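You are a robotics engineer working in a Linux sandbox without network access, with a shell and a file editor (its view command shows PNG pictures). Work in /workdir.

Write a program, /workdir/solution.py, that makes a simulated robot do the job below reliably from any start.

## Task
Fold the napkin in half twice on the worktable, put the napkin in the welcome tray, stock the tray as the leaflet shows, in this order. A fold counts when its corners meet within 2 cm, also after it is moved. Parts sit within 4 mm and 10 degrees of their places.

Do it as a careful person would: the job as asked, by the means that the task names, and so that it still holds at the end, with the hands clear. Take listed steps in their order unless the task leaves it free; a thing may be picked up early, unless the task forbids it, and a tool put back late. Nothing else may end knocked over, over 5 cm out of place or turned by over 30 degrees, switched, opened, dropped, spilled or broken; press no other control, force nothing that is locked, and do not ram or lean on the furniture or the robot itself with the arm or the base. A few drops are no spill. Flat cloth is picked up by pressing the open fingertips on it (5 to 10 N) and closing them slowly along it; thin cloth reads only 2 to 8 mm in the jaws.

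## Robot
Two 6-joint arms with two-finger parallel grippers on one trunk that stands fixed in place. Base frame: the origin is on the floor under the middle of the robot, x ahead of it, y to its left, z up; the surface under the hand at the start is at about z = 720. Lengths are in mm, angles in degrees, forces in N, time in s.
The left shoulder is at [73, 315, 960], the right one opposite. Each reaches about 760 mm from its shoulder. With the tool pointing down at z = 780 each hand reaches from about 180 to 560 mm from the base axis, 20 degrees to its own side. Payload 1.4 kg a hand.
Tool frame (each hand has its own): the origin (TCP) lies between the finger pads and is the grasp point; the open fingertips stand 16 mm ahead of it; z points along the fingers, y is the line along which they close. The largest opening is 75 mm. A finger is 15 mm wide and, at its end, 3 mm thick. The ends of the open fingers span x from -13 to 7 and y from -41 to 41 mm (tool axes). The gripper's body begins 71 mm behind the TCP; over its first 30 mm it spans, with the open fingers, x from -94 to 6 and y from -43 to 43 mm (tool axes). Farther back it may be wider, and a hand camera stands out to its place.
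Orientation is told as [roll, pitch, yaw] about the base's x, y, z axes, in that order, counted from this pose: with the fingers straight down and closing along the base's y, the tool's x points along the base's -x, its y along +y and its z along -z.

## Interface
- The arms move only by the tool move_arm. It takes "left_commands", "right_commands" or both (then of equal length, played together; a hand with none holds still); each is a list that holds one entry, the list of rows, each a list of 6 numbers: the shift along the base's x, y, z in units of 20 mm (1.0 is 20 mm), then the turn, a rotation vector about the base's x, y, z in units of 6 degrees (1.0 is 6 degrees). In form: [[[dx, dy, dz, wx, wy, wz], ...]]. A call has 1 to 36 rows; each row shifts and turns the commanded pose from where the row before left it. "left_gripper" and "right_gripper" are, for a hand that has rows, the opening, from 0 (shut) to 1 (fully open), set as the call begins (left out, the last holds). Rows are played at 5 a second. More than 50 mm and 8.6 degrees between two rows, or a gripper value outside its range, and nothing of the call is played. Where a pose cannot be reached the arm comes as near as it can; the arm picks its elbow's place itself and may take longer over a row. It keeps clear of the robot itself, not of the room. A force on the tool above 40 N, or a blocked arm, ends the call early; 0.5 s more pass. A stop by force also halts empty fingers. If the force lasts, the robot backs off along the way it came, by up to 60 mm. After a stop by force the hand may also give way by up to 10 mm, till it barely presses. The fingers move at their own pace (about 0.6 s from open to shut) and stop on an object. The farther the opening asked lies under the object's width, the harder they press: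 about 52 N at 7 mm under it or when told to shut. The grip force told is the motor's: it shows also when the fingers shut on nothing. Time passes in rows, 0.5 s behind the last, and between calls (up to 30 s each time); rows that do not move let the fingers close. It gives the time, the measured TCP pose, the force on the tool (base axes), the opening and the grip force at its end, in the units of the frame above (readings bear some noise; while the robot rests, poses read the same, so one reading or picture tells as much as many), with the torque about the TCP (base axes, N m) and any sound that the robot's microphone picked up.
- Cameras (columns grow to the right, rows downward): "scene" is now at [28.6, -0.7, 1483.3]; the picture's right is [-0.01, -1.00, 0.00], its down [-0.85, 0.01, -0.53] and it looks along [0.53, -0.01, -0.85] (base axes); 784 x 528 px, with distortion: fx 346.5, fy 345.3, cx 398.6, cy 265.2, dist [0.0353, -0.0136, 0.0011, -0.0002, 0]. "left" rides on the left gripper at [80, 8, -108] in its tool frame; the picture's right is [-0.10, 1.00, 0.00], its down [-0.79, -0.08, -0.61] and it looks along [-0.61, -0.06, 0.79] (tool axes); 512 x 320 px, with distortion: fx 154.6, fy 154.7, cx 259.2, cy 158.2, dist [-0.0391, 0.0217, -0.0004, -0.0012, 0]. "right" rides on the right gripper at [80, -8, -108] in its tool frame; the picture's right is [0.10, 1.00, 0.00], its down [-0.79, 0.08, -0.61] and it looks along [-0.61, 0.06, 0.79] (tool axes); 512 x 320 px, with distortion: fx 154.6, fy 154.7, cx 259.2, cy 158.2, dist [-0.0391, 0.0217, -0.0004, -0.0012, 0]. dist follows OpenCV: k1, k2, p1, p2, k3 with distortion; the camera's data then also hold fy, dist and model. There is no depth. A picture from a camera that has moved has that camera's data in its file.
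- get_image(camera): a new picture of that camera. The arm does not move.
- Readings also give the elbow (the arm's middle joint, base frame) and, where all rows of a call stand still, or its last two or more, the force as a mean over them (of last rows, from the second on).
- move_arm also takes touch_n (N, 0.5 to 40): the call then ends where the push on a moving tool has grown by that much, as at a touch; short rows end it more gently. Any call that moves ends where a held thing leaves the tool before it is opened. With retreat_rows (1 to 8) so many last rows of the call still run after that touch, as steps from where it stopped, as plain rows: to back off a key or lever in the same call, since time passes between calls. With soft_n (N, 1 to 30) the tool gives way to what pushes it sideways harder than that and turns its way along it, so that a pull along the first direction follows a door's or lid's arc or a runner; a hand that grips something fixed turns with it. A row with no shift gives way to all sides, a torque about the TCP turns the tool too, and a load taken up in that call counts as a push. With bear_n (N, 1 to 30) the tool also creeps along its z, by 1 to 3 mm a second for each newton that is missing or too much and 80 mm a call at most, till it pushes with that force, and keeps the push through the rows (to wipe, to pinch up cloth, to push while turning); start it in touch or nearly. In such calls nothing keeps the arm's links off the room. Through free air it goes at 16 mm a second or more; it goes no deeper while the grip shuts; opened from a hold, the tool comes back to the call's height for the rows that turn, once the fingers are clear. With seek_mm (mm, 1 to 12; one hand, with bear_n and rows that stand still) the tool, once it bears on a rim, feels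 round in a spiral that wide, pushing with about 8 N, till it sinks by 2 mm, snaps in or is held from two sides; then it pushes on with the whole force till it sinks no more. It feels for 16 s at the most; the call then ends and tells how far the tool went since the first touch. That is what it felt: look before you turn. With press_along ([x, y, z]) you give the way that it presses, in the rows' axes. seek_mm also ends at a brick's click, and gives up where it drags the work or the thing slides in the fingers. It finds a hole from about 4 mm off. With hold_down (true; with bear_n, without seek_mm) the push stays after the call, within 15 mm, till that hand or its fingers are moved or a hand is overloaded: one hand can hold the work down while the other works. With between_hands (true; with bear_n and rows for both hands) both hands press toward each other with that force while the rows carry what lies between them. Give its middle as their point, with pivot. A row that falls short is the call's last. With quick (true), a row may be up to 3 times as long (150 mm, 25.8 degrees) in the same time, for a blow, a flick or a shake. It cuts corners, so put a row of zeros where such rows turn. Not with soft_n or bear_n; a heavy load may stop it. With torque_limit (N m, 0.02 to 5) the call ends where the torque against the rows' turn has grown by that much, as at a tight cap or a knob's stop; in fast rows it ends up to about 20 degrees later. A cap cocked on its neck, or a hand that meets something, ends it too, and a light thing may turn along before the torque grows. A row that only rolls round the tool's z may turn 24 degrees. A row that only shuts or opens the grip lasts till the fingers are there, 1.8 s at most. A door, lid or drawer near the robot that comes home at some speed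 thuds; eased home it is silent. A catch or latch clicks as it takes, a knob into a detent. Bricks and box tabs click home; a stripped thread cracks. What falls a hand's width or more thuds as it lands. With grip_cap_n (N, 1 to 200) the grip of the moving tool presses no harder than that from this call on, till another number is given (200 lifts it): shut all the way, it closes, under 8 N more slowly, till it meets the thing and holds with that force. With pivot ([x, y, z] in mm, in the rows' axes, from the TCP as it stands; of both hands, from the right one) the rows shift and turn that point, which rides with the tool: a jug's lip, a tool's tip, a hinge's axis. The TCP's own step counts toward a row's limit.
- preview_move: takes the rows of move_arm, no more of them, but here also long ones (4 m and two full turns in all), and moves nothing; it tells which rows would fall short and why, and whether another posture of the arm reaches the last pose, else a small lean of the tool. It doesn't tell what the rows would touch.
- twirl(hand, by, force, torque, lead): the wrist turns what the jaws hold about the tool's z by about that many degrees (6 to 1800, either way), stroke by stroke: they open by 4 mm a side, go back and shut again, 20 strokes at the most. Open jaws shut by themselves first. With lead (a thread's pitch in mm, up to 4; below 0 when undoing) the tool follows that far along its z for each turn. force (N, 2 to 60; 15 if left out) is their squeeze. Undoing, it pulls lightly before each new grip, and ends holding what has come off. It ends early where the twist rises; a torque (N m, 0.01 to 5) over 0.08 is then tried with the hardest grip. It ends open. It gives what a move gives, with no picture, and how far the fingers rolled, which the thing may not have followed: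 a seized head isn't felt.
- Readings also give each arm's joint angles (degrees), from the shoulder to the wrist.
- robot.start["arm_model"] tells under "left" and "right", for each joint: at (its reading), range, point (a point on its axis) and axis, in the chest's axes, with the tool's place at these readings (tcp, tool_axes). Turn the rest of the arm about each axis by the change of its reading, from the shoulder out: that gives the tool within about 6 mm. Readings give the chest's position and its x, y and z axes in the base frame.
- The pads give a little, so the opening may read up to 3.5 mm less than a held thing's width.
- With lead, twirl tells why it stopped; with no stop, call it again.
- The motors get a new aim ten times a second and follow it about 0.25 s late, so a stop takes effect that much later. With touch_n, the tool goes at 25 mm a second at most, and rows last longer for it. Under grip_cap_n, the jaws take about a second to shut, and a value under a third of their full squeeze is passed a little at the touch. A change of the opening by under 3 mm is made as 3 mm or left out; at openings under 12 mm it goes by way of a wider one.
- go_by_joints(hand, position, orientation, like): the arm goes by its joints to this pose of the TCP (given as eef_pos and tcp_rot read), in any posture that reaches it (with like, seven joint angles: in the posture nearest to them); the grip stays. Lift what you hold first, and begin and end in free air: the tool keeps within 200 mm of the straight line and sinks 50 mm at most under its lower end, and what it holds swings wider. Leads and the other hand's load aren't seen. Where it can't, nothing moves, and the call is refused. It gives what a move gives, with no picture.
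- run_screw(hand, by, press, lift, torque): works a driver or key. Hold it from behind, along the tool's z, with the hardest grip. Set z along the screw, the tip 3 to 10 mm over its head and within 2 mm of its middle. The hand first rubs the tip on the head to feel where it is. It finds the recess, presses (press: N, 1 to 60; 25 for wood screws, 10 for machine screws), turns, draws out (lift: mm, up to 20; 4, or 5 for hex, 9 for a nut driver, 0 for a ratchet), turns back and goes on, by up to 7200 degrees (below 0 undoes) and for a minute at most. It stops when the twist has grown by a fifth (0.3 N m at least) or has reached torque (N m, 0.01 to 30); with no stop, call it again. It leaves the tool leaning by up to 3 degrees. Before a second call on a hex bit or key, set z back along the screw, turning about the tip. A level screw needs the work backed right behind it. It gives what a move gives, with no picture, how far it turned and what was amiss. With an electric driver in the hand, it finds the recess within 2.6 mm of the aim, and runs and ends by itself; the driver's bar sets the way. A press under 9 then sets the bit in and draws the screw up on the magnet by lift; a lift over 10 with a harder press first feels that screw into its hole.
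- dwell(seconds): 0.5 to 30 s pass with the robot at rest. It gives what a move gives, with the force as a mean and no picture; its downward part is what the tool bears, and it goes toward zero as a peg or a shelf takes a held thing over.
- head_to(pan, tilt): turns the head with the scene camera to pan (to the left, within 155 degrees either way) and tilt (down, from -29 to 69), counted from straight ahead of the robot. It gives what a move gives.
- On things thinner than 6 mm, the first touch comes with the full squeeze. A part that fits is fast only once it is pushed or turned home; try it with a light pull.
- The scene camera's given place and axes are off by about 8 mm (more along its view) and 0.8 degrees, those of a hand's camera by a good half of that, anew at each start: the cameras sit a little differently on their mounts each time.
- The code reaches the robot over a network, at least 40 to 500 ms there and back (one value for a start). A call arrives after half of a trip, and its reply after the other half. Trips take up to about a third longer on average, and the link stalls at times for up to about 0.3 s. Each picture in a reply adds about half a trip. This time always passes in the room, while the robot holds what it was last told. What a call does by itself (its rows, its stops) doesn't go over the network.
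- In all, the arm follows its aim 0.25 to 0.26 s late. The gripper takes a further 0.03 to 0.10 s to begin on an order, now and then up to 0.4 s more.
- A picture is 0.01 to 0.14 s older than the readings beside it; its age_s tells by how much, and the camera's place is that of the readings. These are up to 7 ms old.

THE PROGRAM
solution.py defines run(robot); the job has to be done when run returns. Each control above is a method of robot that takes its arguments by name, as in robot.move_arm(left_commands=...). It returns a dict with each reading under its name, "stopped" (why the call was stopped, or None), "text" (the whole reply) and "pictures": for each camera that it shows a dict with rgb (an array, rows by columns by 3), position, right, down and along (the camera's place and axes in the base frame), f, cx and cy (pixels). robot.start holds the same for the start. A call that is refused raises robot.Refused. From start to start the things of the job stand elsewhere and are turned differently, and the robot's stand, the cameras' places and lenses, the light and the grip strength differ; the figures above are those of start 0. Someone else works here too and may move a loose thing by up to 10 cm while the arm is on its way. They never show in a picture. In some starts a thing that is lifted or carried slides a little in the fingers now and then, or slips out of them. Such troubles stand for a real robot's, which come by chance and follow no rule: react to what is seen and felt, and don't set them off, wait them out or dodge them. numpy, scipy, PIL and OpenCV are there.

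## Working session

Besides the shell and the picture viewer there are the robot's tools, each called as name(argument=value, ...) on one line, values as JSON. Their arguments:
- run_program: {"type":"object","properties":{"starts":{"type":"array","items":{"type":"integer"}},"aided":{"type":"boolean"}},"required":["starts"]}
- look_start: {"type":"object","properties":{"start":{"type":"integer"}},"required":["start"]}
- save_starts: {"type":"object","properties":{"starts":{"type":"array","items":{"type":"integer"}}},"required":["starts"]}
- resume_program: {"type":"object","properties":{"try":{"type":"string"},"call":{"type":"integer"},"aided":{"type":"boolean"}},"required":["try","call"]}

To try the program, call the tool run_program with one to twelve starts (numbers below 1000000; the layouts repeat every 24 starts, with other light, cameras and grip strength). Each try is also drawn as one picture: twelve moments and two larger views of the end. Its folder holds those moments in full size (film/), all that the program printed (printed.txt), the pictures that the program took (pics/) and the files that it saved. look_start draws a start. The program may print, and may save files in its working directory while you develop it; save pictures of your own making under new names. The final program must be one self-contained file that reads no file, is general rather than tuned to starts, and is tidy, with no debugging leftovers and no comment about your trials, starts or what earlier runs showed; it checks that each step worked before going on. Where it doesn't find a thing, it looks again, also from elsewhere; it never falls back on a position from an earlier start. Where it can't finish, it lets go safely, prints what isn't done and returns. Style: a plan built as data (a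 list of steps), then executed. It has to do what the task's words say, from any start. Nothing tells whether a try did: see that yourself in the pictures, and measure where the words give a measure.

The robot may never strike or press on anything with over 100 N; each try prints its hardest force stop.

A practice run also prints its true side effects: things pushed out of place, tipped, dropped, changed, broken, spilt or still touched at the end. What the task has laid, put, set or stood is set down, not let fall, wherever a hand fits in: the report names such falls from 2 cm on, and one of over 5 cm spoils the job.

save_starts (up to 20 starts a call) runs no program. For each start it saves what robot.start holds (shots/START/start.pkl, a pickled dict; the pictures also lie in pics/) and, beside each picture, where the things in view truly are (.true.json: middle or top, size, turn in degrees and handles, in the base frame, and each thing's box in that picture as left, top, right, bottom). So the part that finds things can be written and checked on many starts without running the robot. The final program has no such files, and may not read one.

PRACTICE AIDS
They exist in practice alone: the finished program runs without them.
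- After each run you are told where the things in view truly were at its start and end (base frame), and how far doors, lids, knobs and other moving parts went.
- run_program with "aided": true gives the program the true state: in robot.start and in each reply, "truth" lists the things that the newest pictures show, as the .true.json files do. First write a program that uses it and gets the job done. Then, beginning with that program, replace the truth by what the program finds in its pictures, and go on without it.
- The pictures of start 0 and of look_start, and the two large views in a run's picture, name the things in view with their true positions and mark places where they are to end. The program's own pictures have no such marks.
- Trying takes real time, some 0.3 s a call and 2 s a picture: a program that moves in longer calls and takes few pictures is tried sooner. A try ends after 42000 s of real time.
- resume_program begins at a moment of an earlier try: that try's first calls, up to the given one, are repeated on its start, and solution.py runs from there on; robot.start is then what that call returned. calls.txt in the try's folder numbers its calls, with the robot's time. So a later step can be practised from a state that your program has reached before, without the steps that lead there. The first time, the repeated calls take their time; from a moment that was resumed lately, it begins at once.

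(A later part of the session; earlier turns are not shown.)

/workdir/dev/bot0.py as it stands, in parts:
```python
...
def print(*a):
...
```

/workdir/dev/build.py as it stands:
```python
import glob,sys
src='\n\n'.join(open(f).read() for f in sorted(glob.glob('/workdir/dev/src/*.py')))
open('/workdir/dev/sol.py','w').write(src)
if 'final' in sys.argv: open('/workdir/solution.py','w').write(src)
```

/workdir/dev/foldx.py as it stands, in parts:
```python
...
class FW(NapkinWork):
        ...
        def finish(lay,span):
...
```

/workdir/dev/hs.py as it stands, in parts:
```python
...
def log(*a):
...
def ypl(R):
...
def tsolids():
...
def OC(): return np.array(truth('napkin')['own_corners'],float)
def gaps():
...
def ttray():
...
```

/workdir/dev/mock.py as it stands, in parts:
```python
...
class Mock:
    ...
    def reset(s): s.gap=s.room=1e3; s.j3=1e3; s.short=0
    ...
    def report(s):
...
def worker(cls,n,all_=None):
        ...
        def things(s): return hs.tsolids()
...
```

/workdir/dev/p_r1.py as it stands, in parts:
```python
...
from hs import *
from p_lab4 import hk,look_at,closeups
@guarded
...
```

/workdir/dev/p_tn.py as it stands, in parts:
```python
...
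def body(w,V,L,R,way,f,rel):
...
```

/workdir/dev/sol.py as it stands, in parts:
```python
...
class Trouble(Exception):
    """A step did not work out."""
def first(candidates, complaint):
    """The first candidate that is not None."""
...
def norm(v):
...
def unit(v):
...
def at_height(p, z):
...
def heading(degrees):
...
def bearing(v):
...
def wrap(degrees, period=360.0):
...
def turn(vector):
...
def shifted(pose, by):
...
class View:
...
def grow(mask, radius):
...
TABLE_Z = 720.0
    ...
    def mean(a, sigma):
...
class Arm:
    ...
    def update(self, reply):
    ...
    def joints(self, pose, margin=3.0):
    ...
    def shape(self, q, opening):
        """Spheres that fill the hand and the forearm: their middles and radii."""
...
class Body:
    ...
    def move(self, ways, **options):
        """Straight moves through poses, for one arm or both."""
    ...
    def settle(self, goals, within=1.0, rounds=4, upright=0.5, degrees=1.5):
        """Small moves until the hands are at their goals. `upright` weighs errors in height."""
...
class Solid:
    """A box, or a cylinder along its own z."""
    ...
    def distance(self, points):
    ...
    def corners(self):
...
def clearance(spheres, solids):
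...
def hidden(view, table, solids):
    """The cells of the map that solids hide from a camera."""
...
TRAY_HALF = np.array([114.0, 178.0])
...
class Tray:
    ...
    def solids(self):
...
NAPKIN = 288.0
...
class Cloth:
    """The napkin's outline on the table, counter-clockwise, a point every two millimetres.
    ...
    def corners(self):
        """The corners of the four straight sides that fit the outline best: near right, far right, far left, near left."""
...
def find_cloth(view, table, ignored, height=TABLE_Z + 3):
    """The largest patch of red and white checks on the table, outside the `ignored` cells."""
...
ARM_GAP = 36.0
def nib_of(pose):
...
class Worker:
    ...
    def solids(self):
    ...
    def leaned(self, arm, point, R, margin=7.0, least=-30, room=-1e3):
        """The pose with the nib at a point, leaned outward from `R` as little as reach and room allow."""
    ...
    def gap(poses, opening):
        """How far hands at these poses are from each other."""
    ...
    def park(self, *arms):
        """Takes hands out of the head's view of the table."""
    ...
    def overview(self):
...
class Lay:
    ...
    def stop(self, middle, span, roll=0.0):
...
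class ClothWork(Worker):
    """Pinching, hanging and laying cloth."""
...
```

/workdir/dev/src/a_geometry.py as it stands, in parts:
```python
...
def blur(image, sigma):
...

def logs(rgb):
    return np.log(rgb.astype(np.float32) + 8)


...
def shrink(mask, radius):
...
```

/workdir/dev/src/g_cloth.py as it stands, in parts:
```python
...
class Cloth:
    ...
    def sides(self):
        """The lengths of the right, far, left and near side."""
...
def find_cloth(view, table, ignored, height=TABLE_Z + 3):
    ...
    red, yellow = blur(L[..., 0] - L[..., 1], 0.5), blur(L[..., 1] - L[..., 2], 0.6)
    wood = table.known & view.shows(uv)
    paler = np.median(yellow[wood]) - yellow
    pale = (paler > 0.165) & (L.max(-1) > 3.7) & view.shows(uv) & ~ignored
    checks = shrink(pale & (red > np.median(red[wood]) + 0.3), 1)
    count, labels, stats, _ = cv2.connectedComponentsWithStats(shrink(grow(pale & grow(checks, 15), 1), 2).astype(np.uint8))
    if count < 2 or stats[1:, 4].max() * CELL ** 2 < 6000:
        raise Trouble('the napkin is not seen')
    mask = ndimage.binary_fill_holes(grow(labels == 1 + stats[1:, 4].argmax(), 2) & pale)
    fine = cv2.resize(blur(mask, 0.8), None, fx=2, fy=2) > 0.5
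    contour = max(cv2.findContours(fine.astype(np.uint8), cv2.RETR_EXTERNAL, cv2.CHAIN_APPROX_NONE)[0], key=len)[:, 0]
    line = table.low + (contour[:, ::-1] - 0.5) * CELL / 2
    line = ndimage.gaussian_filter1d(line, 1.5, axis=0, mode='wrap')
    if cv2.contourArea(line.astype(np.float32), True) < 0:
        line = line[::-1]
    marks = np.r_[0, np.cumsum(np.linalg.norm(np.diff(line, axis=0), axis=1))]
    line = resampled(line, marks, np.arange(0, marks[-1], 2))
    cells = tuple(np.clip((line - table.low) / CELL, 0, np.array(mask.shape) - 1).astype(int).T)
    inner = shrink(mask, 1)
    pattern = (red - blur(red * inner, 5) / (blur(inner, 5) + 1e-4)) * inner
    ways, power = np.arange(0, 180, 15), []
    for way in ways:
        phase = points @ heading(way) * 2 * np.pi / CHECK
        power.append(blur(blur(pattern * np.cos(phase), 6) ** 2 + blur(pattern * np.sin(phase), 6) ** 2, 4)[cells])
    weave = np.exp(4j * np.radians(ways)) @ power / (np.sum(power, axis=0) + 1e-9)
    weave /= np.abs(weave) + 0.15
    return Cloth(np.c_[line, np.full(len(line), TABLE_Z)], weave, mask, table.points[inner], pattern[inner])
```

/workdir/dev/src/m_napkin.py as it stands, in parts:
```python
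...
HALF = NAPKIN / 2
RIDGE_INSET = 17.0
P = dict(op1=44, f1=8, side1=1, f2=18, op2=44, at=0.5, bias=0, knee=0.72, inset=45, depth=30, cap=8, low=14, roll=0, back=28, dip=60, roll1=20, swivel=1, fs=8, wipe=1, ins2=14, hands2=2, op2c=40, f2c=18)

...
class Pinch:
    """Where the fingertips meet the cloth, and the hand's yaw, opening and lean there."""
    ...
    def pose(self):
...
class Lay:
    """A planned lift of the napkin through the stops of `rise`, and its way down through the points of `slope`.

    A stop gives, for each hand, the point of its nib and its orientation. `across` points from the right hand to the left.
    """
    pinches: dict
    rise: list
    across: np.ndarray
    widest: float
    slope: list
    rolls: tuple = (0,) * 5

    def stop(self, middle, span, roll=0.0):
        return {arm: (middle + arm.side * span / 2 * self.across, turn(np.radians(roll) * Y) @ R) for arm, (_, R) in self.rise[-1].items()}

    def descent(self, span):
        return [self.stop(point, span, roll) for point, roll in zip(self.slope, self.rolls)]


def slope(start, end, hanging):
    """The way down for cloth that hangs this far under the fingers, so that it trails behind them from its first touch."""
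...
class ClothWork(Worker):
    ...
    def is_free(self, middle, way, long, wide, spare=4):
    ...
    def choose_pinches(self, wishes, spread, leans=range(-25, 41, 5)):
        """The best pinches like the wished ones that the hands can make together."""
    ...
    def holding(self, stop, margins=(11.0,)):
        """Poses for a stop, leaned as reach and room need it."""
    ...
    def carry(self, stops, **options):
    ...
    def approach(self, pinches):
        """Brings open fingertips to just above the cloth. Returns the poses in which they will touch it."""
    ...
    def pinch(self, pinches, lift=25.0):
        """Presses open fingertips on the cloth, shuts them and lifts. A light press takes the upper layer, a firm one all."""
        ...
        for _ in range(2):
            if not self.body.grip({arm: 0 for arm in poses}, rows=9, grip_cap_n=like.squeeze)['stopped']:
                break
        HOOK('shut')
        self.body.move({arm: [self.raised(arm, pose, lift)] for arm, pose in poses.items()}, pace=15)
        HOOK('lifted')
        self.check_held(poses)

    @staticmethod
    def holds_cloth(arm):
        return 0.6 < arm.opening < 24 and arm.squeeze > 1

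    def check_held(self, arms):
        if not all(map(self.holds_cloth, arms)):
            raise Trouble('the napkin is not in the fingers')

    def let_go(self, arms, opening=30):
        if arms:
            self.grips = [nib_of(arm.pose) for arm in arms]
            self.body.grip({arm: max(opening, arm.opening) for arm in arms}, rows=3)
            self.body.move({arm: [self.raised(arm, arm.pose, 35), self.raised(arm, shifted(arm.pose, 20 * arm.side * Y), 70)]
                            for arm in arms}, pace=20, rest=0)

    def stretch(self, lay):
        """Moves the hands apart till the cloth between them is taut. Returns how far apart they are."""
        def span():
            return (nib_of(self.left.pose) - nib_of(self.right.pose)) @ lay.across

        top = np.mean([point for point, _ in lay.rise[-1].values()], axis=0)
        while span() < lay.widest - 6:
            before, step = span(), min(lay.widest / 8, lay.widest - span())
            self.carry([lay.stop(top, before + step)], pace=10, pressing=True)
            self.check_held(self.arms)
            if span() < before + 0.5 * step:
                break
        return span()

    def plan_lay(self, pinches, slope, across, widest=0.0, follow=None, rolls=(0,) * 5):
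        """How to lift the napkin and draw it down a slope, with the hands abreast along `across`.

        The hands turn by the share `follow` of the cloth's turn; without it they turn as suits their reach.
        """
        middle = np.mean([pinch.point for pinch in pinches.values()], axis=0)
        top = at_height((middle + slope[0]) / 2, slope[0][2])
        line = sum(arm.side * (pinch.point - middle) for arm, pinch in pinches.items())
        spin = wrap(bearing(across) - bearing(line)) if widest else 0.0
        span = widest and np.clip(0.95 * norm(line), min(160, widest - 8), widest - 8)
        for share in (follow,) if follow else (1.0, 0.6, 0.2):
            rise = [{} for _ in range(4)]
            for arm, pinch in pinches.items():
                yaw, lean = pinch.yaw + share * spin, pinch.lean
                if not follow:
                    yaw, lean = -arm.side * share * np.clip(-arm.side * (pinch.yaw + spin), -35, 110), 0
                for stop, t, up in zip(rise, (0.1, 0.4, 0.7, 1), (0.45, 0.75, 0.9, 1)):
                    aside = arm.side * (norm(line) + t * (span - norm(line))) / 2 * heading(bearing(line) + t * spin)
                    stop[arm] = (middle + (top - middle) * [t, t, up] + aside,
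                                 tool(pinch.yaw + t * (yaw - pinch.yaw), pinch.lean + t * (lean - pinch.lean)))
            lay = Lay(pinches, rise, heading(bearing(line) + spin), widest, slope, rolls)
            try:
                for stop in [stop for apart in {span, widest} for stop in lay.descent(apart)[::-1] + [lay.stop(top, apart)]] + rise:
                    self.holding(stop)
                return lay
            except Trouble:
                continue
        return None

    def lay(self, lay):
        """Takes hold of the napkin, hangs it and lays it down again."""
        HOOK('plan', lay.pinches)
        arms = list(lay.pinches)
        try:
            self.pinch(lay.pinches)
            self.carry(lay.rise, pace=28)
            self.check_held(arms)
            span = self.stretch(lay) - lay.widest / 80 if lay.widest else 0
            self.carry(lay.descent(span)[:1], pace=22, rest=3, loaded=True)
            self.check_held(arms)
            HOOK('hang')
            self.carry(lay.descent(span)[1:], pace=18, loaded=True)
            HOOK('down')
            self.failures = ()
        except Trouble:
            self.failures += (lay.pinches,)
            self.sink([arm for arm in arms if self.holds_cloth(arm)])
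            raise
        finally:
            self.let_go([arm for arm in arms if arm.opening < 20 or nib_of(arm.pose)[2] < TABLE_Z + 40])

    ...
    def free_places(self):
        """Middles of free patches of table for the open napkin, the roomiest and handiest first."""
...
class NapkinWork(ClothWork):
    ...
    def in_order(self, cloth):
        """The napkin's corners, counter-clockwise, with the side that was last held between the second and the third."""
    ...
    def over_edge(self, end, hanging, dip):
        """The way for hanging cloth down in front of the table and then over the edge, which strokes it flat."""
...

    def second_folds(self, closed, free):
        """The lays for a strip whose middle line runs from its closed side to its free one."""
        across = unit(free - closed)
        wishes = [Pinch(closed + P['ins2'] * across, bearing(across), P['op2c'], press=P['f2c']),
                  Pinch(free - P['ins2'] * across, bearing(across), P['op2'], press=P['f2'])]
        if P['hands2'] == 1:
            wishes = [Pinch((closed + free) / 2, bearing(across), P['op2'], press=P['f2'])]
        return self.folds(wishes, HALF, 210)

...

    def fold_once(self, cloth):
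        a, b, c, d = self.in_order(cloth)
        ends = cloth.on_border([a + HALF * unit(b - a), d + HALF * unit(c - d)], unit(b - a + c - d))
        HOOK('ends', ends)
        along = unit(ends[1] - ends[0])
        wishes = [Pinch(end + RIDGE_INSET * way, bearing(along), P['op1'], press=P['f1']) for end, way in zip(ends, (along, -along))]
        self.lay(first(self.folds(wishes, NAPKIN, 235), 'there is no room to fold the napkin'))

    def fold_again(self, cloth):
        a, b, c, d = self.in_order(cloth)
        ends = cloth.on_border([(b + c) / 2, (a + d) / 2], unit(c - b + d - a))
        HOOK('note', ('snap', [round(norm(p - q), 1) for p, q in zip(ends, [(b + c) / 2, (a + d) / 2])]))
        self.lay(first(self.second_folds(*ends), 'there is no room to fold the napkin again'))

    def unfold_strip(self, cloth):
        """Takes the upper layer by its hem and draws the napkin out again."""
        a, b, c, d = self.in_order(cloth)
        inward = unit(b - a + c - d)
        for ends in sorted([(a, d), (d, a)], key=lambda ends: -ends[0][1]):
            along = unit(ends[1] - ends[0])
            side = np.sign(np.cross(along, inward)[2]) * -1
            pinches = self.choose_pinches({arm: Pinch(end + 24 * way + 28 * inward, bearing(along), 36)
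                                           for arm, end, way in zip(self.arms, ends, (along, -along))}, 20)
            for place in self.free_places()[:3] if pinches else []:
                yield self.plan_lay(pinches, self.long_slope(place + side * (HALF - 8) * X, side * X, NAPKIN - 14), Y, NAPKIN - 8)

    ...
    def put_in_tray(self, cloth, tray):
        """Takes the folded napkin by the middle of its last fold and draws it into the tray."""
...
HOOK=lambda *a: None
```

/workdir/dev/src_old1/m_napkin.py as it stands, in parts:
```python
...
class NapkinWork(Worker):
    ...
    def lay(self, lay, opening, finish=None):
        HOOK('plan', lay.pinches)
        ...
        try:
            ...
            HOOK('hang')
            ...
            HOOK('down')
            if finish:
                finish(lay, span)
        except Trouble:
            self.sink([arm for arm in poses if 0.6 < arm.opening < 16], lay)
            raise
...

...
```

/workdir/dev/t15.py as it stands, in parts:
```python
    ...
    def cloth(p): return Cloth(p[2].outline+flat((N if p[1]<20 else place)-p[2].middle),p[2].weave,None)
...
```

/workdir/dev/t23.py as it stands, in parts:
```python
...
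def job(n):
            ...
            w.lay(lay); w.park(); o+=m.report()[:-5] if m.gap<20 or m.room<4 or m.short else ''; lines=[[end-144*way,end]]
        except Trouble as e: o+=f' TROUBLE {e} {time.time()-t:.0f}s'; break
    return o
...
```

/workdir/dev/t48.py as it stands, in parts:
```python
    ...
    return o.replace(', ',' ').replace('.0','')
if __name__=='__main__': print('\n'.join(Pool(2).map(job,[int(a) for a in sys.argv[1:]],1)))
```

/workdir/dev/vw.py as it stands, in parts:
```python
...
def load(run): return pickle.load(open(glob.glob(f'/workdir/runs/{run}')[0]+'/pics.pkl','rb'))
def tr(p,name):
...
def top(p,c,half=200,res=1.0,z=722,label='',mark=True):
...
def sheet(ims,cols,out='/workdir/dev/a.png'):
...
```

```bash
cd /workdir/dev; python - <<'E'
import re
s=open('src/m_napkin.py').read()
s=s.replace("swivel=1, fs=8, wipe=1, ins2=14, hands2=2, op2c=40, f2c=18)","fs=10, wipe=1, ins_open=36, ins_closed=16, depth2=30, ahead2=26, hem=45, high=100, press2=8, reach=95, rollb=0)")
s=s.replace("    rolls: tuple = (0,) * 5\n","    rolls: tuple = (0,) * 12\n")
s=s.replace("follow=None, rolls=(0,) * 5):","follow=None, rolls=(0,) * 12):")
s=s.replace('''    def lay(self, lay):
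        """Takes hold of the napkin, hangs it and lays it down again."""''','''    def lay(self, lay, finish=None):
        """Takes hold of the napkin, hangs it and lays it down again. `finish` goes on from there before the hands let go."""''')
s=s.replace('''            HOOK('down')
            self.failures = ()''','''            if finish:
                finish(lay, span)
            HOOK('down')
            self.failures = ()''')
a=s.index("    def second_folds("); b=s.index("    def fold_once(")
s=s[:a]+'''    def end_sweeps(self, closed, free, inward):
        """Pinches that take both layers at the end of the strip that runs from its closed to its free corner."""
        along = unit(free - closed)
        wishes = [Pinch(corner + inset * along + (P['depth2'] - 23) * inward, bearing(along), 46, press=P['press2'])
                  for corner, inset in ((closed, P['ins_closed']), (free, -P['ins_open']))]
        return self.choose_pinches(dict(zip(self.arms, wishes[::1 if np.cross(along, inward)[2] > 0 else -1])), 10, range(-25, 46, 5))

    def swivels(self, middle, closed):
        """Ways for both hands to turn the strip under their fingertips, so that one end points at the robot."""
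        choices = []
        for angle, way, x, y in itertools.product((45, 60, 75), (1, -1), range(165, 211, 15), range(-140, 141, 20)):
            place, spin = np.array([self.table.low[0] + x, y, TABLE_Z]), wrap(way * angle - bearing(closed))
            choices.append((norm(place - middle) + 2 * abs(angle - 60) + 0.5 * abs(spin) + 0.5 * abs(y) + x, place, spin, way))
        for _, place, spin, way in sorted(choices, key=lambda choice: choice[0]):
            stops = [(middle + t * (place - middle), bearing(closed) + t * spin) for t in np.linspace(0, 1, 7)]
            if all(self.is_free(point, heading(yaw), HALF + 12, NAPKIN + 12) for point, yaw in stops[:1:-1]):
                across, inward = HALF / 2 * heading(stops[-1][1]), heading(stops[-1][1] - 90 * way)
                if self.end_sweeps(place - HALF * inward + across, place - HALF * inward - across, inward):
                    yield self.presses(stops)

    def presses(self, stops):
        """The hands' ways for moving the strip through stops of its middle and its heading."""
        ways = {}
        for arm in self.arms:
            points = [point + arm.side * (P['reach'] + 0.5 * k) * heading(yaw + 90) for k, (point, yaw) in enumerate(stops)]
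            start = bearing(points[3] - arm.chain.base) - stops[3][1]
            for lean in (0, 10, 20, 30, 40):
                way = [Pinch(point, start + yaw, 20, lean) for point, (_, yaw) in zip(points, stops)]
                if all(self.can_press(arm, pinch) for pinch in way[::-1]):
                    ways[arm] = way
                    break
            else:
                return None
        apart = all(self.gap({arm: way[k].pose for arm, way in ways.items()}, 20) > ARM_GAP for k in range(len(stops)))
        return ways if apart else None

    def can_press(self, arm, pinch):
        q = arm.joints(shifted(pinch.pose, -8 * Z), margin=9)
        return q is not None and clearance(arm.shape(q, pinch.opening), self.solids()) > 5

    def swivel(self, cloth):
        a, b, c, d = self.in_order(cloth)
        ways = first(self.swivels(cloth.middle, np.cross(unit(c - b + d - a), Z)), 'there is no room to turn the napkin')
        HOOK('plan', {arm: way[0] for arm, way in ways.items()})
        poses = self.approach({arm: way[0] for arm, way in ways.items()})
        self.body.move({arm: [pose] for arm, pose in poses.items()}, pace=8, rest=3, push={arm: -P['fs'] * Z for arm in ways}, pressing=True)
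        self.body.move({arm: [pinch.pose for pinch in way[1:]] for arm, way in ways.items()}, pace=14, bear=-P['fs'] * Z)
        self.let_go(self.arms, 20)
        way = ways[self.left]
        self.grips = [np.mean(self.grips, axis=0) + turn(np.radians(way[-1].yaw - way[0].yaw) * Z) @ ((b + c) / 2 - cloth.middle)]

'''+s[b:]
a=s.index("    def fold_again("); b=s.index("    def unfold_strip(")
s=s[:a]+'''    @staticmethod
    def way_back(hem, inward):
        """The way that lays the hanging half of the strip on the lying one, whose hem passes this point."""
        return [hem + along * inward + height * Z for along, height in ((146, 112), (85, 68), (45, 28), (P['ahead2'], 10))]

    def turn_back(self, lay, span, hem, free_side):
        """Looks where the end of the strip has come to lie and lays the held end on it."""
        beyond = self.table.points[..., 0] > hem[0] + 85
        view = self.overview()
        right, far_right, far_left, left = find_cloth(view, self.table, beyond | grow(hidden(view, self.table, self.things()), 1)).corners()
        inward = unit(far_right - right + far_left - left)
        across = np.cross(Z, inward)
        HOOK('end', (right, left, inward))
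        middle = (left if free_side > 0 else right) - free_side * (P['ins_open'] + span / 2) * across
        back = replace(lay, across=across, slope=self.way_back(middle, inward), rolls=(0, 0, P['rollb'], P['rollb'])).descent(span)
        self.carry(back, pace=16, loaded=True)
        self.body.settle(self.holding(back[-1], (11.0, 7.0, 3.0)), within=2.0, rounds=2, degrees=3.0)

    def fold_again(self, cloth):
        """Hangs the strip by one end, draws the other end over the table's edge and lays the held end back on it."""
        a, b, c, d = self.in_order(cloth)
        closed, free, inward = (b, a, unit(c - b + d - a)) if a[0] < d[0] else (c, d, unit(b - c + a - d))
        free_side = np.sign(np.cross(inward, free - closed)[2])
        pinches, near, hanging = self.end_sweeps(closed, free, inward), self.table.low[0], NAPKIN - 25
        for spare, y in itertools.product((60, 30, 10), sorted(range(-160, 161, 20), key=abs)) if pinches else ():
            if self.is_free(np.array([near + 120, y, TABLE_Z]), X, 220, HALF + spare):
                hem = np.array([near + P['hem'], y, TABLE_Z])
                way = self.over_edge(hem, hanging, 130)[:2] + [hem + 220 * X + P['high'] * Z]
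                points = [pinch.point for pinch in pinches.values()]
                lay = self.plan_lay(pinches, way + self.way_back(hem, X), Y, norm(points[0] - points[1]) + 10, 1.0)
                if lay:
                    return self.lay(replace(lay, slope=way), lambda lay, span: self.turn_back(lay, span, hem, free_side))
        raise Trouble('there is no room to fold the napkin again')

'''+s[b:]
open('src/m_napkin.py','w').write(s)
E
python build.py; cat > t31.py <<'E'
from mock import *
import time,types,os
np.set_printoptions(precision=0,suppress=True,linewidth=200)
P.update(eval(os.environ.get('P','{}')))
def rect(c,way,long,wide):
    n=np.cross(Z,way); C=[c-way*long/2-n*wide/2,c+way*long/2-n*wide/2,c+way*long/2+n*wide/2,c-way*long/2+n*wide/2]
    O=np.concatenate([np.linspace(a,b,int(norm(a-b)/2),endpoint=False) for a,b in zip(C,C[1:]+C[:1])]); cl=Cloth(O,np.ones(len(O),complex),None,O,np.ones(len(O))); cl.on_border=lambda p,a:p; return cl
def free(w):
    Pt=w.table.points; t=hs.ttray(); S=hs.tsolids()+[Solid(t.centre,t.axes,np.r_[TRAY_HALF,20])]; w.free=np.min([x.distance(Pt+z*Z) for x in S for z in (2,10)],axis=0)>3
def job(n):
    w,m=worker(NapkinWork,n); L=[]
    _l=w.lay
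    def lay(l,*a): L.append(l); _l(l,*a)
    w.lay=lay; N=[]; sol.HOOK=lambda t,a=None: t=='note' and N.append(a)
    _s=w.swivels
    def sw(*c):
        for x in _s(*c): L.append(x); yield x
    w.swivels=sw
    w.overview=lambda:types.SimpleNamespace(p=np.array([28,0,1483.]))
    sol.find_cloth=lambda *a: rect(at_height(L[-1].slope[-1]-180*X,720),X,80,144)
    free(w)
    w.park(); c=w.free_places()[0]; o=f'{n} near {w.table.low[0]:.0f} c {c[:2]}'; cl=rect(c,heading(3*(-1)**n),288,288); w.grips=[c+140*X]
    tray=hs.ttray()
    for k,f in enumerate((w.fold_once,w.swivel,w.fold_again,lambda cl:w.put_in_tray(cl,tray))):
        t=time.time(); m.reset()
        try:
            f(cl); t1=time.time()-t; R=hs.ypl(w.right.pose[1]); w.park(); l=L[-1]
            if k in(0,2):
                end=at_height(l.slope[-1],720)-(k==2)*76*X; way=X; cl=rect(end-72*way,way,144,288/(k/2+1))
                if k==2: w.grips=[end]
                o+=f' | {[(a.name[0],int(p.yaw),int(p.lean)) for a,p in l.pinches.items()]} r{l.rolls[1]} {(end-72*way)[:2]} {t1:.0f}s '
            elif k==1:
                a,b=l.values(); sp=a[-1].yaw-a[0].yaw; c=(a[-1].point+b[-1].point)/2; cl=rect(c,heading(sp),144,288); o+=f' | sw {sp:.0f} l{a[0].lean},{b[0].lean} {c[:2]} {t1:.0f}s '
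            else: o+=f' | {N[-1][1:]} {t1:.0f}s'
            o+=m.report()[:-5] if m.gap<20 or m.room<3 or m.short else ''
        except Trouble as e: o+=f' TROUBLE {e} {time.time()-t:.0f}s'; break
    return o.replace(', ',' ').replace("'",'')
from multiprocessing import Pool
if __name__=='__main__': print('\n'.join(Pool(2).map(job,[int(a) for a in sys.argv[1:]],1)))
E
time python t31.py 0 2 21 10 2>&1 | cut -c1-400
```

```text
0 near 260 c [428.  46.] | [(l -87 5) (r 92 5)] r30 [423.  40.] 0s  | sw 60 l0,20 [425.  40.] 1s  | [(l 50 -20) (r 59 45)] r0 [377.  40.] 1s gap 16 [cam body array([313. 133. 894.]) lay:1307 pinch:1240 move:679 follow:673] room -1 (right cam vs 0@[-57.   0. 736.] nib [279.  62. 696.] in [fold_again lay pinch move]) j3 75 short 0  | (-14 1.0 20 -26) 0s
2 near 310 c [478.  76.] | [(l -86 5) (r 92 5)] r0 [473.  60.] 0s  | sw -60 l20,10 [475.  60.] 1s  TROUBLE there is no room to fold the napkin again 2s
21 near 260 c [428.  94.] | [(l -93 5) (r 87 5)] r30 [423.  60.] 0s  | sw 60 l0,20 [425.  60.] 1s  | [(l 50 -25) (r 59 40)] r0 [377.  40.] 1s gap 28 [cam body array([322. 163. 896.]) lay:1307 pinch:1240 move:679 follow:673] room 2 (right cam vs 0@[-57.   0. 736.] nib [280.  83. 696.] in [fold_again lay pinch move]) j3 74 short 0  | (-84 1.0 20 -83) 0s
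10 near 310 c [478. -16.] | [(l -87 5) (r 93 5)] r0 [473.   0.] 0s  | sw 60 l0,20 [475.   0.] 1s  | [(l -110 40) (r 59 45)] r0 [427. -40.] 1s  | (-97 1.0 20 -92) 0s
real	0m9.356s
user	0m15.922s
sys	0m0.560s
```

```bash
cd /workdir/dev; sed -i 's/itertools.product((45, 60, 75), (1, -1), range(165, 211, 15)/itertools.product((45, 60, 75, 90), (1, -1), range(165, 211, 15)/; s/2 \* abs(angle - 60) + 0.5 \* abs(spin)/3 * (90 - angle) + 0.5 * abs(spin)/' src/m_napkin.py; python build.py; python t31.py 0 2 21 10 2>&1 | cut -c1-400; ls ../runs/059_start288; sed -n '52,57p;74,80p' ../runs/059_start288/calls.txt; grep "SAVED\|SEE" ../runs/059_start288/log.txt | cut -c1-200
```

```text
0 near 260 c [428.  46.] | [(l -87 5) (r 92 5)] r30 [423.  40.] 0s  | sw 75 l0,20 [425.  40.] 8s  TROUBLE there is no room to fold the napkin again 1s
2 near 310 c [478.  76.] | [(l -86 5) (r 92 5)] r0 [473.  60.] 0s  | sw 75 l0,30 [475.  40.] 10s  | [(l 74 -25) (r 74 40)] r0 [427.  80.] 1s  | (-22 1.0 20 -32) 0s
21 near 260 c [428.  94.] | [(l -93 5) (r 87 5)] r30 [423.  60.] 0s  | sw 90 l0,40 [425.  80.] 3s  | [(l 89 -25) (r 89 40)] r0 [377. 100.] 1s  | (-84 1.0 20 -84) 0s
10 near 310 c [478. -16.] | [(l -87 5) (r 93 5)] r0 [473.   0.] 0s  | sw -75 l30,0 [475.   0.] 5s  | [(l -75 40) (r -75 -25)] r0 [427. -80.] 1s  | (-97 1.0 20 -91) 0s
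calls.txt
film
film.png
fold1_23.pkl
fold2_56.pkl
log.txt
pics
pics.pkl
printed.txt
solution.py
swivel_36.pkl
52 135.2 s move_arm
53 142.9 s move_arm
54 143.2 s get_image
55 144.7 s dwell
56 145.1 s get_image
57 153.8 s move_arm
74 192.3 s move_arm
75 194.0 s move_arm
76 201.8 s move_arm
77 202.1 s get_image
78 217.1 s move_arm
79 217.5 s get_image
80 219.9 s move_arm
[2 145s 315r] SEE spread area 0.95 sides [279. 282. 277. 287.] true 0.95 [283, 282, 293, 279, 409, 394] [ 1.  1.  1. 12.]
[23 202s 524r] SEE fold1 area 0.51 sides [145. 285. 147. 295.] true 0.51 [295, 293, 4, 8, 299, 290] [4. 3. 2. 1.]
[23 202s 524r] SAVED fold1_23 after call 23
[36 242s 633r] SEE swivel area 0.49 sides [141. 289. 145. 282.] true 0.5 [284, 282, 4, 7, 287, 280] [4. 3. 2. 1.]
[36 242s 633r] SAVED swivel_36 after call 36
[56 297s 923r] SEE fold2 area 0.27 sides [162. 150. 120. 163.] true 0.27 [36, 35, 10, 7, 38, 32] [4. 1. 1. 1.]
[56 297s 923r] SAVED fold2_56 after call 56
```

```bash
cd /workdir/dev; cat > t54.py <<'E'
from t31 import *
_h=ClothWork.holding
def h(s,stop,margins=(11.0,)):
    try: return _h(s,stop,margins)
    except Trouble:
        o=[]
        for a,(p,R) in stop.items():
            try: q=s.leaned(a,p,R,11.,-30,11.); o.append((a.name[0],p.round(),hs.ypl(R).round(),hs.ypl(q[1]).round()))
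            except Trouble: o.append((a.name[0],p.round(),hs.ypl(R).round(),'X'))
        F.append(o); raise
F=[]; ClothWork.holding=h
print(job(int(sys.argv[1])))
for f in F[-int(sys.argv[2]):]: print(str(f).replace('array','')[:200])
E
python t54.py 0 8 | cut -c1-300
```

```text
0 near 260 c [428.  46.] | [(l -87 5) (r 92 5)] r30 [423.  40.] 0s  | sw 75 l0,20 [425.  40.] 8s  TROUBLE there is no room to fold the napkin again 1s
[('l', ([331.,  91., 730.]), ([100., -25.,   0.]), 'X'), ('r', ([331., -11., 730.]), ([90., 40.,  0.]), ([90., 40.,  0.]))]
[('l', ([331.,  -9., 730.]), ([100., -25.,   0.]), 'X'), ('r', ([ 331., -111.,  730.]), ([90., 40.,  0.]), ([90., 40.,  0.]))]
[('l', ([331., 111., 730.]), ([100., -25.,   0.]), 'X'), ('r', ([331.,   9., 730.]), ([90., 40.,  0.]), ([90., 40.,  0.]))]
[('l', ([331., 131., 730.]), ([100., -25.,   0.]), 'X'), ('r', ([331.,  29., 730.]), ([90., 40.,  0.]), ([90., 40.,  0.]))]
[('l', ([331., 151., 730.]), ([100., -25.,   0.]), 'X'), ('r', ([331.,  49., 730.]), ([90., 40.,  0.]), ([90., 40.,  0.]))]
[('l', ([331., 171., 730.]), ([100., -25.,   0.]), 'X'), ('r', ([331.,  69., 730.]), ([90., 40.,  0.]), ([90., 40.,  0.]))]
[('l', ([331., 191., 730.]), ([100., -25.,   0.]), ([107., -10.,  21.])), ('r', ([331.,  89., 730.]), ([90., 40.,  0.]), ([90., 40.,  0.]))]
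[('l', ([331., 211., 730.]), ([100., -25.,   0.]), 'X'), ('r', ([331., 109., 730.]), ([90., 40.,  0.]), ([90., 40.,  0.]))]
```

```bash
cd /workdir/dev; sed -i 's/else -1\])), 10, range(-25, 46, 5))/else -1])), 10, range(25, 46, 5))/' src/m_napkin.py; python build.py; python t31.py 0 2 21 10 1 3 4 5 2>&1 | cut -c1-330
```

```text
0 near 260 c [428.  46.] | [(l -87 5) (r 92 5)] r30 [423.  40.] 0s  | sw 75 l0,20 [425.  40.] 1s  | [(l -104 40) (r 75 45)] r0 [377.   0.] 1s  | (-14 1.0 20 -26) 0s
2 near 310 c [478.  76.] | [(l -86 5) (r 92 5)] r0 [473.  60.] 0s  | sw -75 l30,0 [475.   0.] 3s  | [(l -75 45) (r 104 40)] r0 [427.   0.] 1s  | (-22 1.0 20 -33) 0s
21 near 260 c [428.  94.] | [(l -93 5) (r 87 5)] r30 [423.  60.] 0s  | sw 90 l0,40 [425.  80.] 1s  | [(l -90 40) (r 89 45)] r0 [377.   0.] 0s gap 42  room 2 (right cam vs 5@[ 303. -245.  734.] nib [279.  33. 701.] in [fold_again lay]) j3 64 short 0  | (-84 1.0 20 -82) 0s
10 near 310 c [478. -16.] | [(l -87 5) (r 93 5)] r0 [473.   0.] 0s  | sw -75 l30,0 [475.   0.] 1s  | [(l -75 45) (r 104 40)] r0 [427. -60.] 1s  | (-97 1.0 20 -92) 0s
1 near 260 c [428. -58.] | [(l -93 5) (r 86 5)] r30 [423. -40.] 0s  | sw -90 l40,0 [440. -60.] 1s gap 36  room -7 (left cam vs 14@[369. 155. 759.] nib [475.  26. 670.] in [swivel move]) j3 44 short 0 | [(l -79 45) (r 80 45)] r0 [ 377. -140.] 1s  | (-90 1.0 20 -86) 0s
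3 near 260 c [428.   0.] | [(l -92 5) (r 86 5)] r30 [423.   0.] 0s  | sw 60 l0,10 [425.   0.] 2s  | [(l -110 40) (r 59 45)] r0 [377.   0.] 1s gap 19 [finger finger array([296. 112. 901.]) approach:1221 travel:1059 go_over:1072 follow:673] room -1 (right cam vs 0@[-57.   0. 736.] nib [279.  23. 699.] in [fold_again lay pinch move
4 near 310 c [478. -52.] | [(l -86 5) (r 92 5)] r0 [473. -40.] 0s  | sw -90 l40,0 [475. -40.] 0s  | [(l -90 40) (r 90 45)] r0 [427. -40.] 1s  | (-24 1.0 20 -35) 0s
5 near 260 c [428.  34.] | [(l -93 5) (r 86 5)] r30 [423.  20.] 0s  | sw 75 l0,20 [425.  40.] 2s  | [(l -104 40) (r 75 45)] r0 [377.   0.] 1s  | (-90 1.0 20 -85) 0s
```

```bash
cd /workdir/dev; cat > lab.py <<'E'
import sys; sys.path.insert(0,'/workdir/dev')
from hs import *
from p_lab4 import look_at,closeups,from_tray
def hk(w):
    def hook(tag,a=None):
        if tag=='plan':
            STATE['pics'][-1].update(poses=[p.pose for p in a.values()],P=dict(P),pinches=list(a.values())); log('PLAN',[(p.point.round(),round(p.yaw),p.lean,p.opening) for p in a.values()]); STATE['P']=a; return
        if tag=='note': log('NOTE',a); return
        if tag=='ends': STATE['pics'][-1]['ends']=a; return
        if tag=='end': STATE['pics'][-1].update(tag='hang',stage=2); log('END',a[0][:2],a[1][:2],round(bearing(a[2])),'true',OC().round().tolist(),gaps()); return
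        if tag in('pressed','lifted'): log('  ',tag,*[f'{x.name[0]} open {x.opening} sq {x.squeeze} off {nib_of(x.pose)-p.point} F {x.force}' for x,p in STATE['P'].items()])
        if w.stage in(1,2) and tag=='hang' or w.stage==2 and tag=='down': w.overview(); STATE['pics'][-1].update(tag='hang',stage=w.stage); log(tag.upper(),w.stage,gaps(),OC().round().tolist())
    sol.HOOK=hook
E
sed -i 's/from p_lab4 import hk,look_at,closeups/from lab import */' p_r1.py; cp p_r1.py ../solution.py; echo "dict(pkl='059_start288/fold1_23.pkl',**{'from':1})" > variants.txt
```

```text
(no output)
```

resume_program(try="059_start288", call=77, aided=true)

```text
start 288: the program ran to its end; ended at 304 s after 42 calls; force stops 0; side effects: none; picture: runs/061_start288/film.png
truly, at the start (base frame, mm): napkin middle [457.0, 40.0, 742.0], its own corners [[462.0, 38.0, 720.0], [503.0, -40.0, 725.0], [401.0, 6.0, 721.0], [464.0, 132.0, 721.0]], 20% lying open; worktable top [660.0, -5.0, 720.0], turned -90.0 degrees; welcome tray top [536.0, -276.0, 726.0], turned 166.0 degrees; welcome tray middle [521.0, -337.0, 734.0], turned 166.0 degrees; schnapps flask middle [333.0, 363.0, 790.0], turned -149.0 degrees; cranberry jam jar middle [661.0, 262.0, 740.0], turned -86.0 degrees; apricot jam jar middle [267.0, 301.0, 740.0], turned 87.0 degrees; little honey jar middle [602.0, 360.0, 753.0], turned -122.0 degrees; pewter cup middle [539.0, 404.0, 751.0], turned 52.0 degrees; pewter cup middle [424.0, 365.0, 751.0], turned -92.0 degrees; souvenir cow bell middle [422.0, 285.0, 757.0], turned -92.0 degrees; wooden heart middle [410.0, 481.0, 730.0], turned 179.0 degrees; pantry board middle [463.0, 324.0, 724.0], turned -92.0 degrees
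truly, at the end (base frame, mm): napkin middle [378.0, -10.0, 724.0], its own corners [[305.0, -64.0, 737.0], [318.0, -89.0, 721.0], [307.0, -84.0, 721.0], [308.0, -54.0, 726.0]], 26% lying open; worktable top [660.0, -5.0, 720.0], turned -90.0 degrees; welcome tray top [536.0, -276.0, 726.0], turned 166.0 degrees; welcome tray middle [521.0, -337.0, 734.0], turned 166.0 degrees; schnapps flask middle [333.0, 363.0, 790.0], turned -149.0 degrees; cranberry jam jar middle [661.0, 262.0, 740.0], turned -86.0 degrees; apricot jam jar middle [267.0, 301.0, 740.0], turned 87.0 degrees; little honey jar middle [602.0, 360.0, 753.0], turned -122.0 degrees; pewter cup middle [539.0, 404.0, 751.0], turned 52.0 degrees; pewter cup middle [424.0, 365.0, 751.0], turned -92.0 degrees; souvenir cow bell middle [422.0, 285.0, 757.0], turned -92.0 degrees; wooden heart middle [410.0, 481.0, 730.0], turned 179.0 degrees
```

```bash
cd /workdir/dev; grep -v "look\|NAP" ../runs/061_start288/log.txt | cut -c1-250; HANG=1 S=300 C=3 python t51.py 061_start288
```

```text
[0 0s 198r] VARIANT dict(pkl='059_start288/fold1_23.pkl',**{'from':1})
[2 204s 202r] SEE spread area 0.51 sides [145. 285. 146. 295.] true 0.51 [295, 293, 4, 8, 299, 290] [4. 3. 2. 1.]
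[2 204s 202r] PLAN [(array([441., 137., 720.]), -78, 0, 20), (array([430., -52., 720.]), -15, 30, 20)]
[12 230s 281r]   grip left 19.6 0.0N nib [330.  54. 718.] [15.   0.7  3.2] F [ 0.5  4.7 10.6] right 19.6 0.0N nib [525.8  31.2 720.2] [77.1 28.7  0.8] F [-6.5 -5.5 12.7]
[16 242s 297r] SEE swivel area 0.5 sides [288. 141. 291. 144.] true 0.5 [294, 290, 3, 8, 295, 289] [4. 3. 2. 1.]
[16 242s 297r] SAVED swivel_16 after call 16
[16 242s 297r] PLAN [(array([304., 125., 720.]), -99, 45, 46), (array([289.,  34., 720.]), 81, 40, 46)]
[25 261s 320r]    pressed l open 45.7 sq 0.1 off [ 2.1 -1.4 -0.5] F [-3.1  1.5 10.9] r open 45.6 sq 0.1 off [0.5 1.7 0.3] F [-1.3 -1.8 10.7]
[26 264s 343r]   grip left 1.7 52.2N nib [314.  120.4 719.8] [-101.    45.3    2.5] F [-0.3  0.9  7.4] right 1.9 52.3N nib [293.2  37.9 720.4] [81.4 41.9 -0.6] F [-0.4 -1.   9.7]
[27 266s 354r]    lifted l open 1.7 sq 52.1 off [-3.5  1.6 28.6] F [ 2.5 -0.9 -2.1] r open 1.9 sq 52.3 off [ 0.9  4.9 27.2] F [ 0.5  0.8 -2.7]
[31 274s 399r] HANG 2 [294, 287, 9, 21, 301, 280] [[226.0, -82.0, 1057.0], [225.0, -89.0, 763.0], [222.0, -85.0, 756.0], [229.0, -67.0, 1042.0]]
[33 282s 444r] END [309.7 -77.3] [317.5  46.5] -1 true [[514.0, -79.0, 851.0], [313.0, -88.0, 721.0], [302.0, -81.0, 721.0], [517.0, -65.0, 835.0]] [240, 244, 13, 21, 249, 235]
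[37 290s 485r] DOWN 2 [49, 49, 12, 21, 50, 49] [[328.0, -61.0, 760.0], [318.0, -89.0, 721.0], [307.0, -84.0, 721.0], [330.0, -47.0, 744.0]]
[38 293s 495r]   grip left 29.8 0.1N nib [336.6  49.9 727.6] [-98.2  50.3  11.4] F [ 0.6 -0.2  2.3] right 29.8 0.1N nib [336.5 -43.3 728.4] [ 97.5  45.4 -11.3] F [0.3 0.6 2. ]
[42 304s 512r] SEE fold2 area 0.27 sides [151. 150. 147. 152.] true 0.26 [32, 30, 12, 15, 26, 37] [17.  1.  1.  6.]
[42 304s 512r] SAVED fold2_42 after call 42
```

View /workdir/dev/a.png

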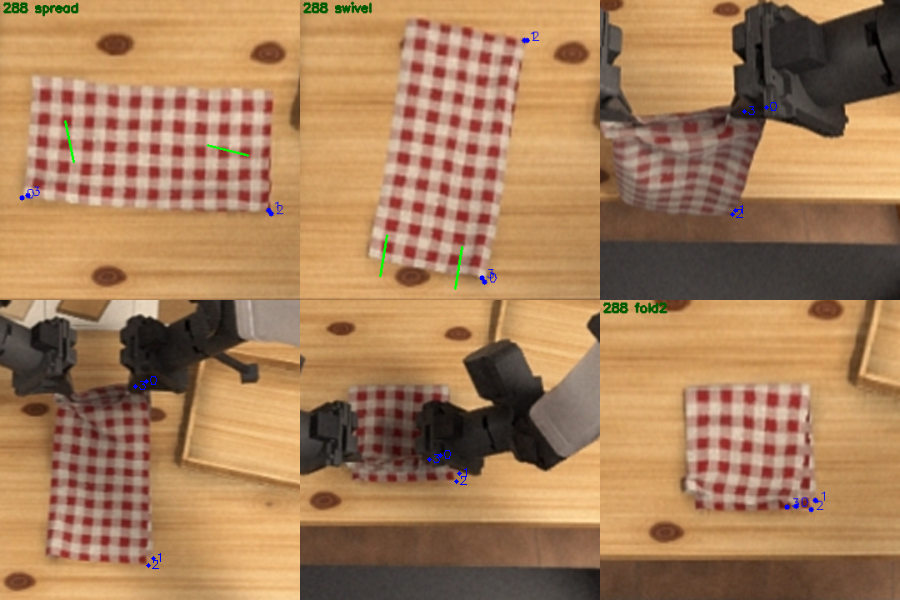

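```bash
cd /workdir/dev; cat > t55.py <<'E'
from vw import *
import hs
L=load(sys.argv[1]); d=pickle.load(open(glob.glob('/workdir/runs/'+sys.argv[1]+'/fold2*.pkl')[0],'rb'))[0]; T=d['table']
ims=[]
for p in L:
    if p['tag']=='hang' and p is [q for q in L if q['tag']=='hang'][1] or p.get('what')=='fold2':
        c=np.array([370,-10,720.]); H=120; im=top(p,c,H,.5)
        cl=find_cloth(p['view'],T,(T.points[...,0]>390)&(p['tag']=='hang'))
        f=lambda k:(int((c[1]+H-k[1])*2),int((c[0]+H-k[0])*2))
        for k in cl.outline[::2]: cv2.circle(im,f(k),1,(0,255,0),-1)
        for k in cl.corners(): cv2.circle(im,f(k),4,(255,255,0),1)
        ims.append(im)
sheet(ims,2)
E
python t55.py 061_start288
```

```text
(no output)
```

View /workdir/dev/a.png

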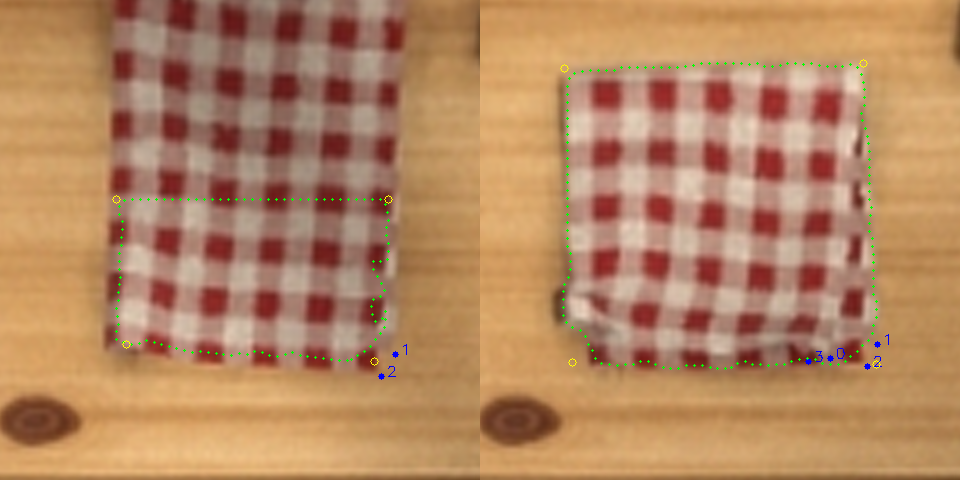

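```bash
cd /workdir/dev; python - <<'E'
s=open('src/g_cloth.py').read()
old=s[s.index("    mask = ndimage.binary_fill_holes(grow(labels"):s.index("    contour = max(")]
new='''    core = ndimage.binary_fill_holes(grow(labels == 1 + stats[1:, 4].argmax(), 2) & pale)
    around = grow(core, 12) & ~grow(core, 6) & wood
    white = shrink(core, 1) & (red < local_mean(red, shrink(core, 1), 6))
    level = local_mean(yellow, around, 8)
    share = (level - yellow) / np.maximum(level - local_mean(yellow, white, 6), 0.1)
    mask = ndimage.binary_fill_holes(shrink(core, 2) | grow(core, 5) & (share > 0.6) & ~ignored)
    mask = grow(shrink(mask, 1), 1)
    fine = cv2.resize(blur(mask, 0.8), None, fx=2, fy=2) > 0.5
'''
s=s.replace(old,new).replace("(red - blur(red * inner, 5) / (blur(inner, 5) + 1e-4)) * inner","(red - local_mean(red, inner, 5)) * inner")
open('src/g_cloth.py','w').write(s)
s=open('src/a_geometry.py').read()
s=s.replace('''def logs(rgb):''','''def local_mean(image, mask, sigma):
    return blur(image * mask, sigma) / (blur(mask, sigma) + 1e-6)


def logs(rgb):''')
open('src/a_geometry.py','w').write(s)
E
python build.py; python t55.py 061_start288
cat > t56.py <<'E'
from vw import *
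import os
np.set_printoptions(precision=1,suppress=True,linewidth=200)
for d in sorted(glob.glob('/workdir/runs/060_*')):
    if '536' in d or '532' in d: continue
    f=glob.glob(d+'/flat*.pkl')
    if not f: continue
    T=pickle.load(open(f[0],'rb'))[0]['table']; o=[]
    for p in load(os.path.basename(d)):
        if p.get('what') in('fold1','swivel'):
            c=find_cloth(p['view'],T,~grow(p['cloth'].mask,10)); oc=np.array(tr(p,'napkin')['own_corners'])
            e=lambda c:[np.round(np.linalg.norm(c.corners()[:,None,:2]-oc[None,:,:2],axis=-1).min(0)).astype(int).tolist(),np.sort(c.sides()).round().astype(int).tolist()]
            print(d[-3:],p['what'],e(p['cloth']),e(c))
E
python t56.py | head -24
```

```text
480 fold1 [[9, 8, 6, 17], [141, 145, 289, 292]] [[7, 9, 7, 15], [139, 145, 287, 291]]
480 swivel [[5, 5, 4, 9], [139, 144, 285, 285]] [[6, 6, 5, 9], [139, 143, 283, 285]]
503 fold1 [[3, 2, 36, 33], [152, 160, 285, 290]] [[4, 2, 36, 33], [152, 159, 285, 288]]
503 swivel [[3, 1, 35, 30], [150, 161, 282, 288]] [[4, 2, 35, 29], [149, 160, 281, 288]]
503 fold1 [[5, 10, 4, 8], [140, 145, 290, 292]] [[4, 9, 5, 7], [140, 144, 289, 290]]
503 swivel [[6, 34, 24, 10], [140, 168, 218, 313]] [[6, 34, 24, 10], [140, 168, 217, 313]]
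507 fold1 [[21, 40, 5, 6], [137, 145, 278, 292]] [[21, 38, 5, 5], [135, 145, 276, 292]]
507 swivel [[15, 44, 1, 8], [139, 141, 280, 288]] [[15, 44, 1, 8], [138, 140, 280, 286]]
514 fold1 [[3, 10, 7, 10], [138, 152, 283, 293]] [[4, 10, 7, 9], [137, 151, 282, 291]]
514 swivel [[2, 7, 4, 7], [141, 147, 288, 291]] [[3, 5, 6, 7], [141, 145, 287, 289]]
514 fold1 [[2, 14, 6, 2], [147, 148, 272, 294]] [[0, 13, 7, 3], [145, 148, 271, 291]]
514 swivel [[8, 7, 7, 3], [148, 149, 278, 282]] [[8, 6, 6, 3], [147, 147, 277, 280]]
525 fold1 [[4, 3, 2, 5], [143, 146, 283, 291]] [[4, 1, 4, 5], [143, 144, 282, 289]]
525 swivel [[1, 3, 3, 2], [143, 143, 287, 292]] [[2, 2, 4, 2], [142, 142, 285, 291]]
546 fold1 [[4, 2, 4, 4], [141, 143, 287, 290]] [[5, 2, 6, 3], [140, 141, 287, 288]]
546 swivel [[4, 6, 2, 4], [142, 143, 287, 292]] [[5, 6, 3, 3], [140, 141, 286, 291]]
546 fold1 [[22, 10, 5, 4], [141, 147, 275, 296]] [[24, 12, 6, 3], [141, 146, 271, 296]]
546 swivel [[7, 15, 5, 2], [138, 146, 286, 291]] [[6, 15, 6, 1], [136, 146, 284, 291]]
554 fold1 [[8, 14, 4, 11], [145, 148, 284, 291]] [[7, 14, 3, 9], [144, 146, 283, 288]]
554 swivel [[11, 14, 3, 10], [142, 146, 281, 289]] [[10, 14, 3, 9], [142, 144, 280, 287]]
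557 fold1 [[25, 4, 3, 13], [137, 147, 280, 295]] [[28, 7, 5, 12], [136, 147, 276, 296]]
557 swivel [[15, 14, 4, 13], [137, 143, 288, 288]] [[14, 14, 5, 13], [135, 141, 287, 287]]
557 fold1 [[3, 20, 3, 3], [141, 143, 285, 290]] [[4, 19, 4, 4], [139, 143, 284, 288]]
557 swivel [[3, 18, 5, 3], [139, 144, 281, 289]] [[4, 17, 6, 4], [138, 143, 280, 289]]
```

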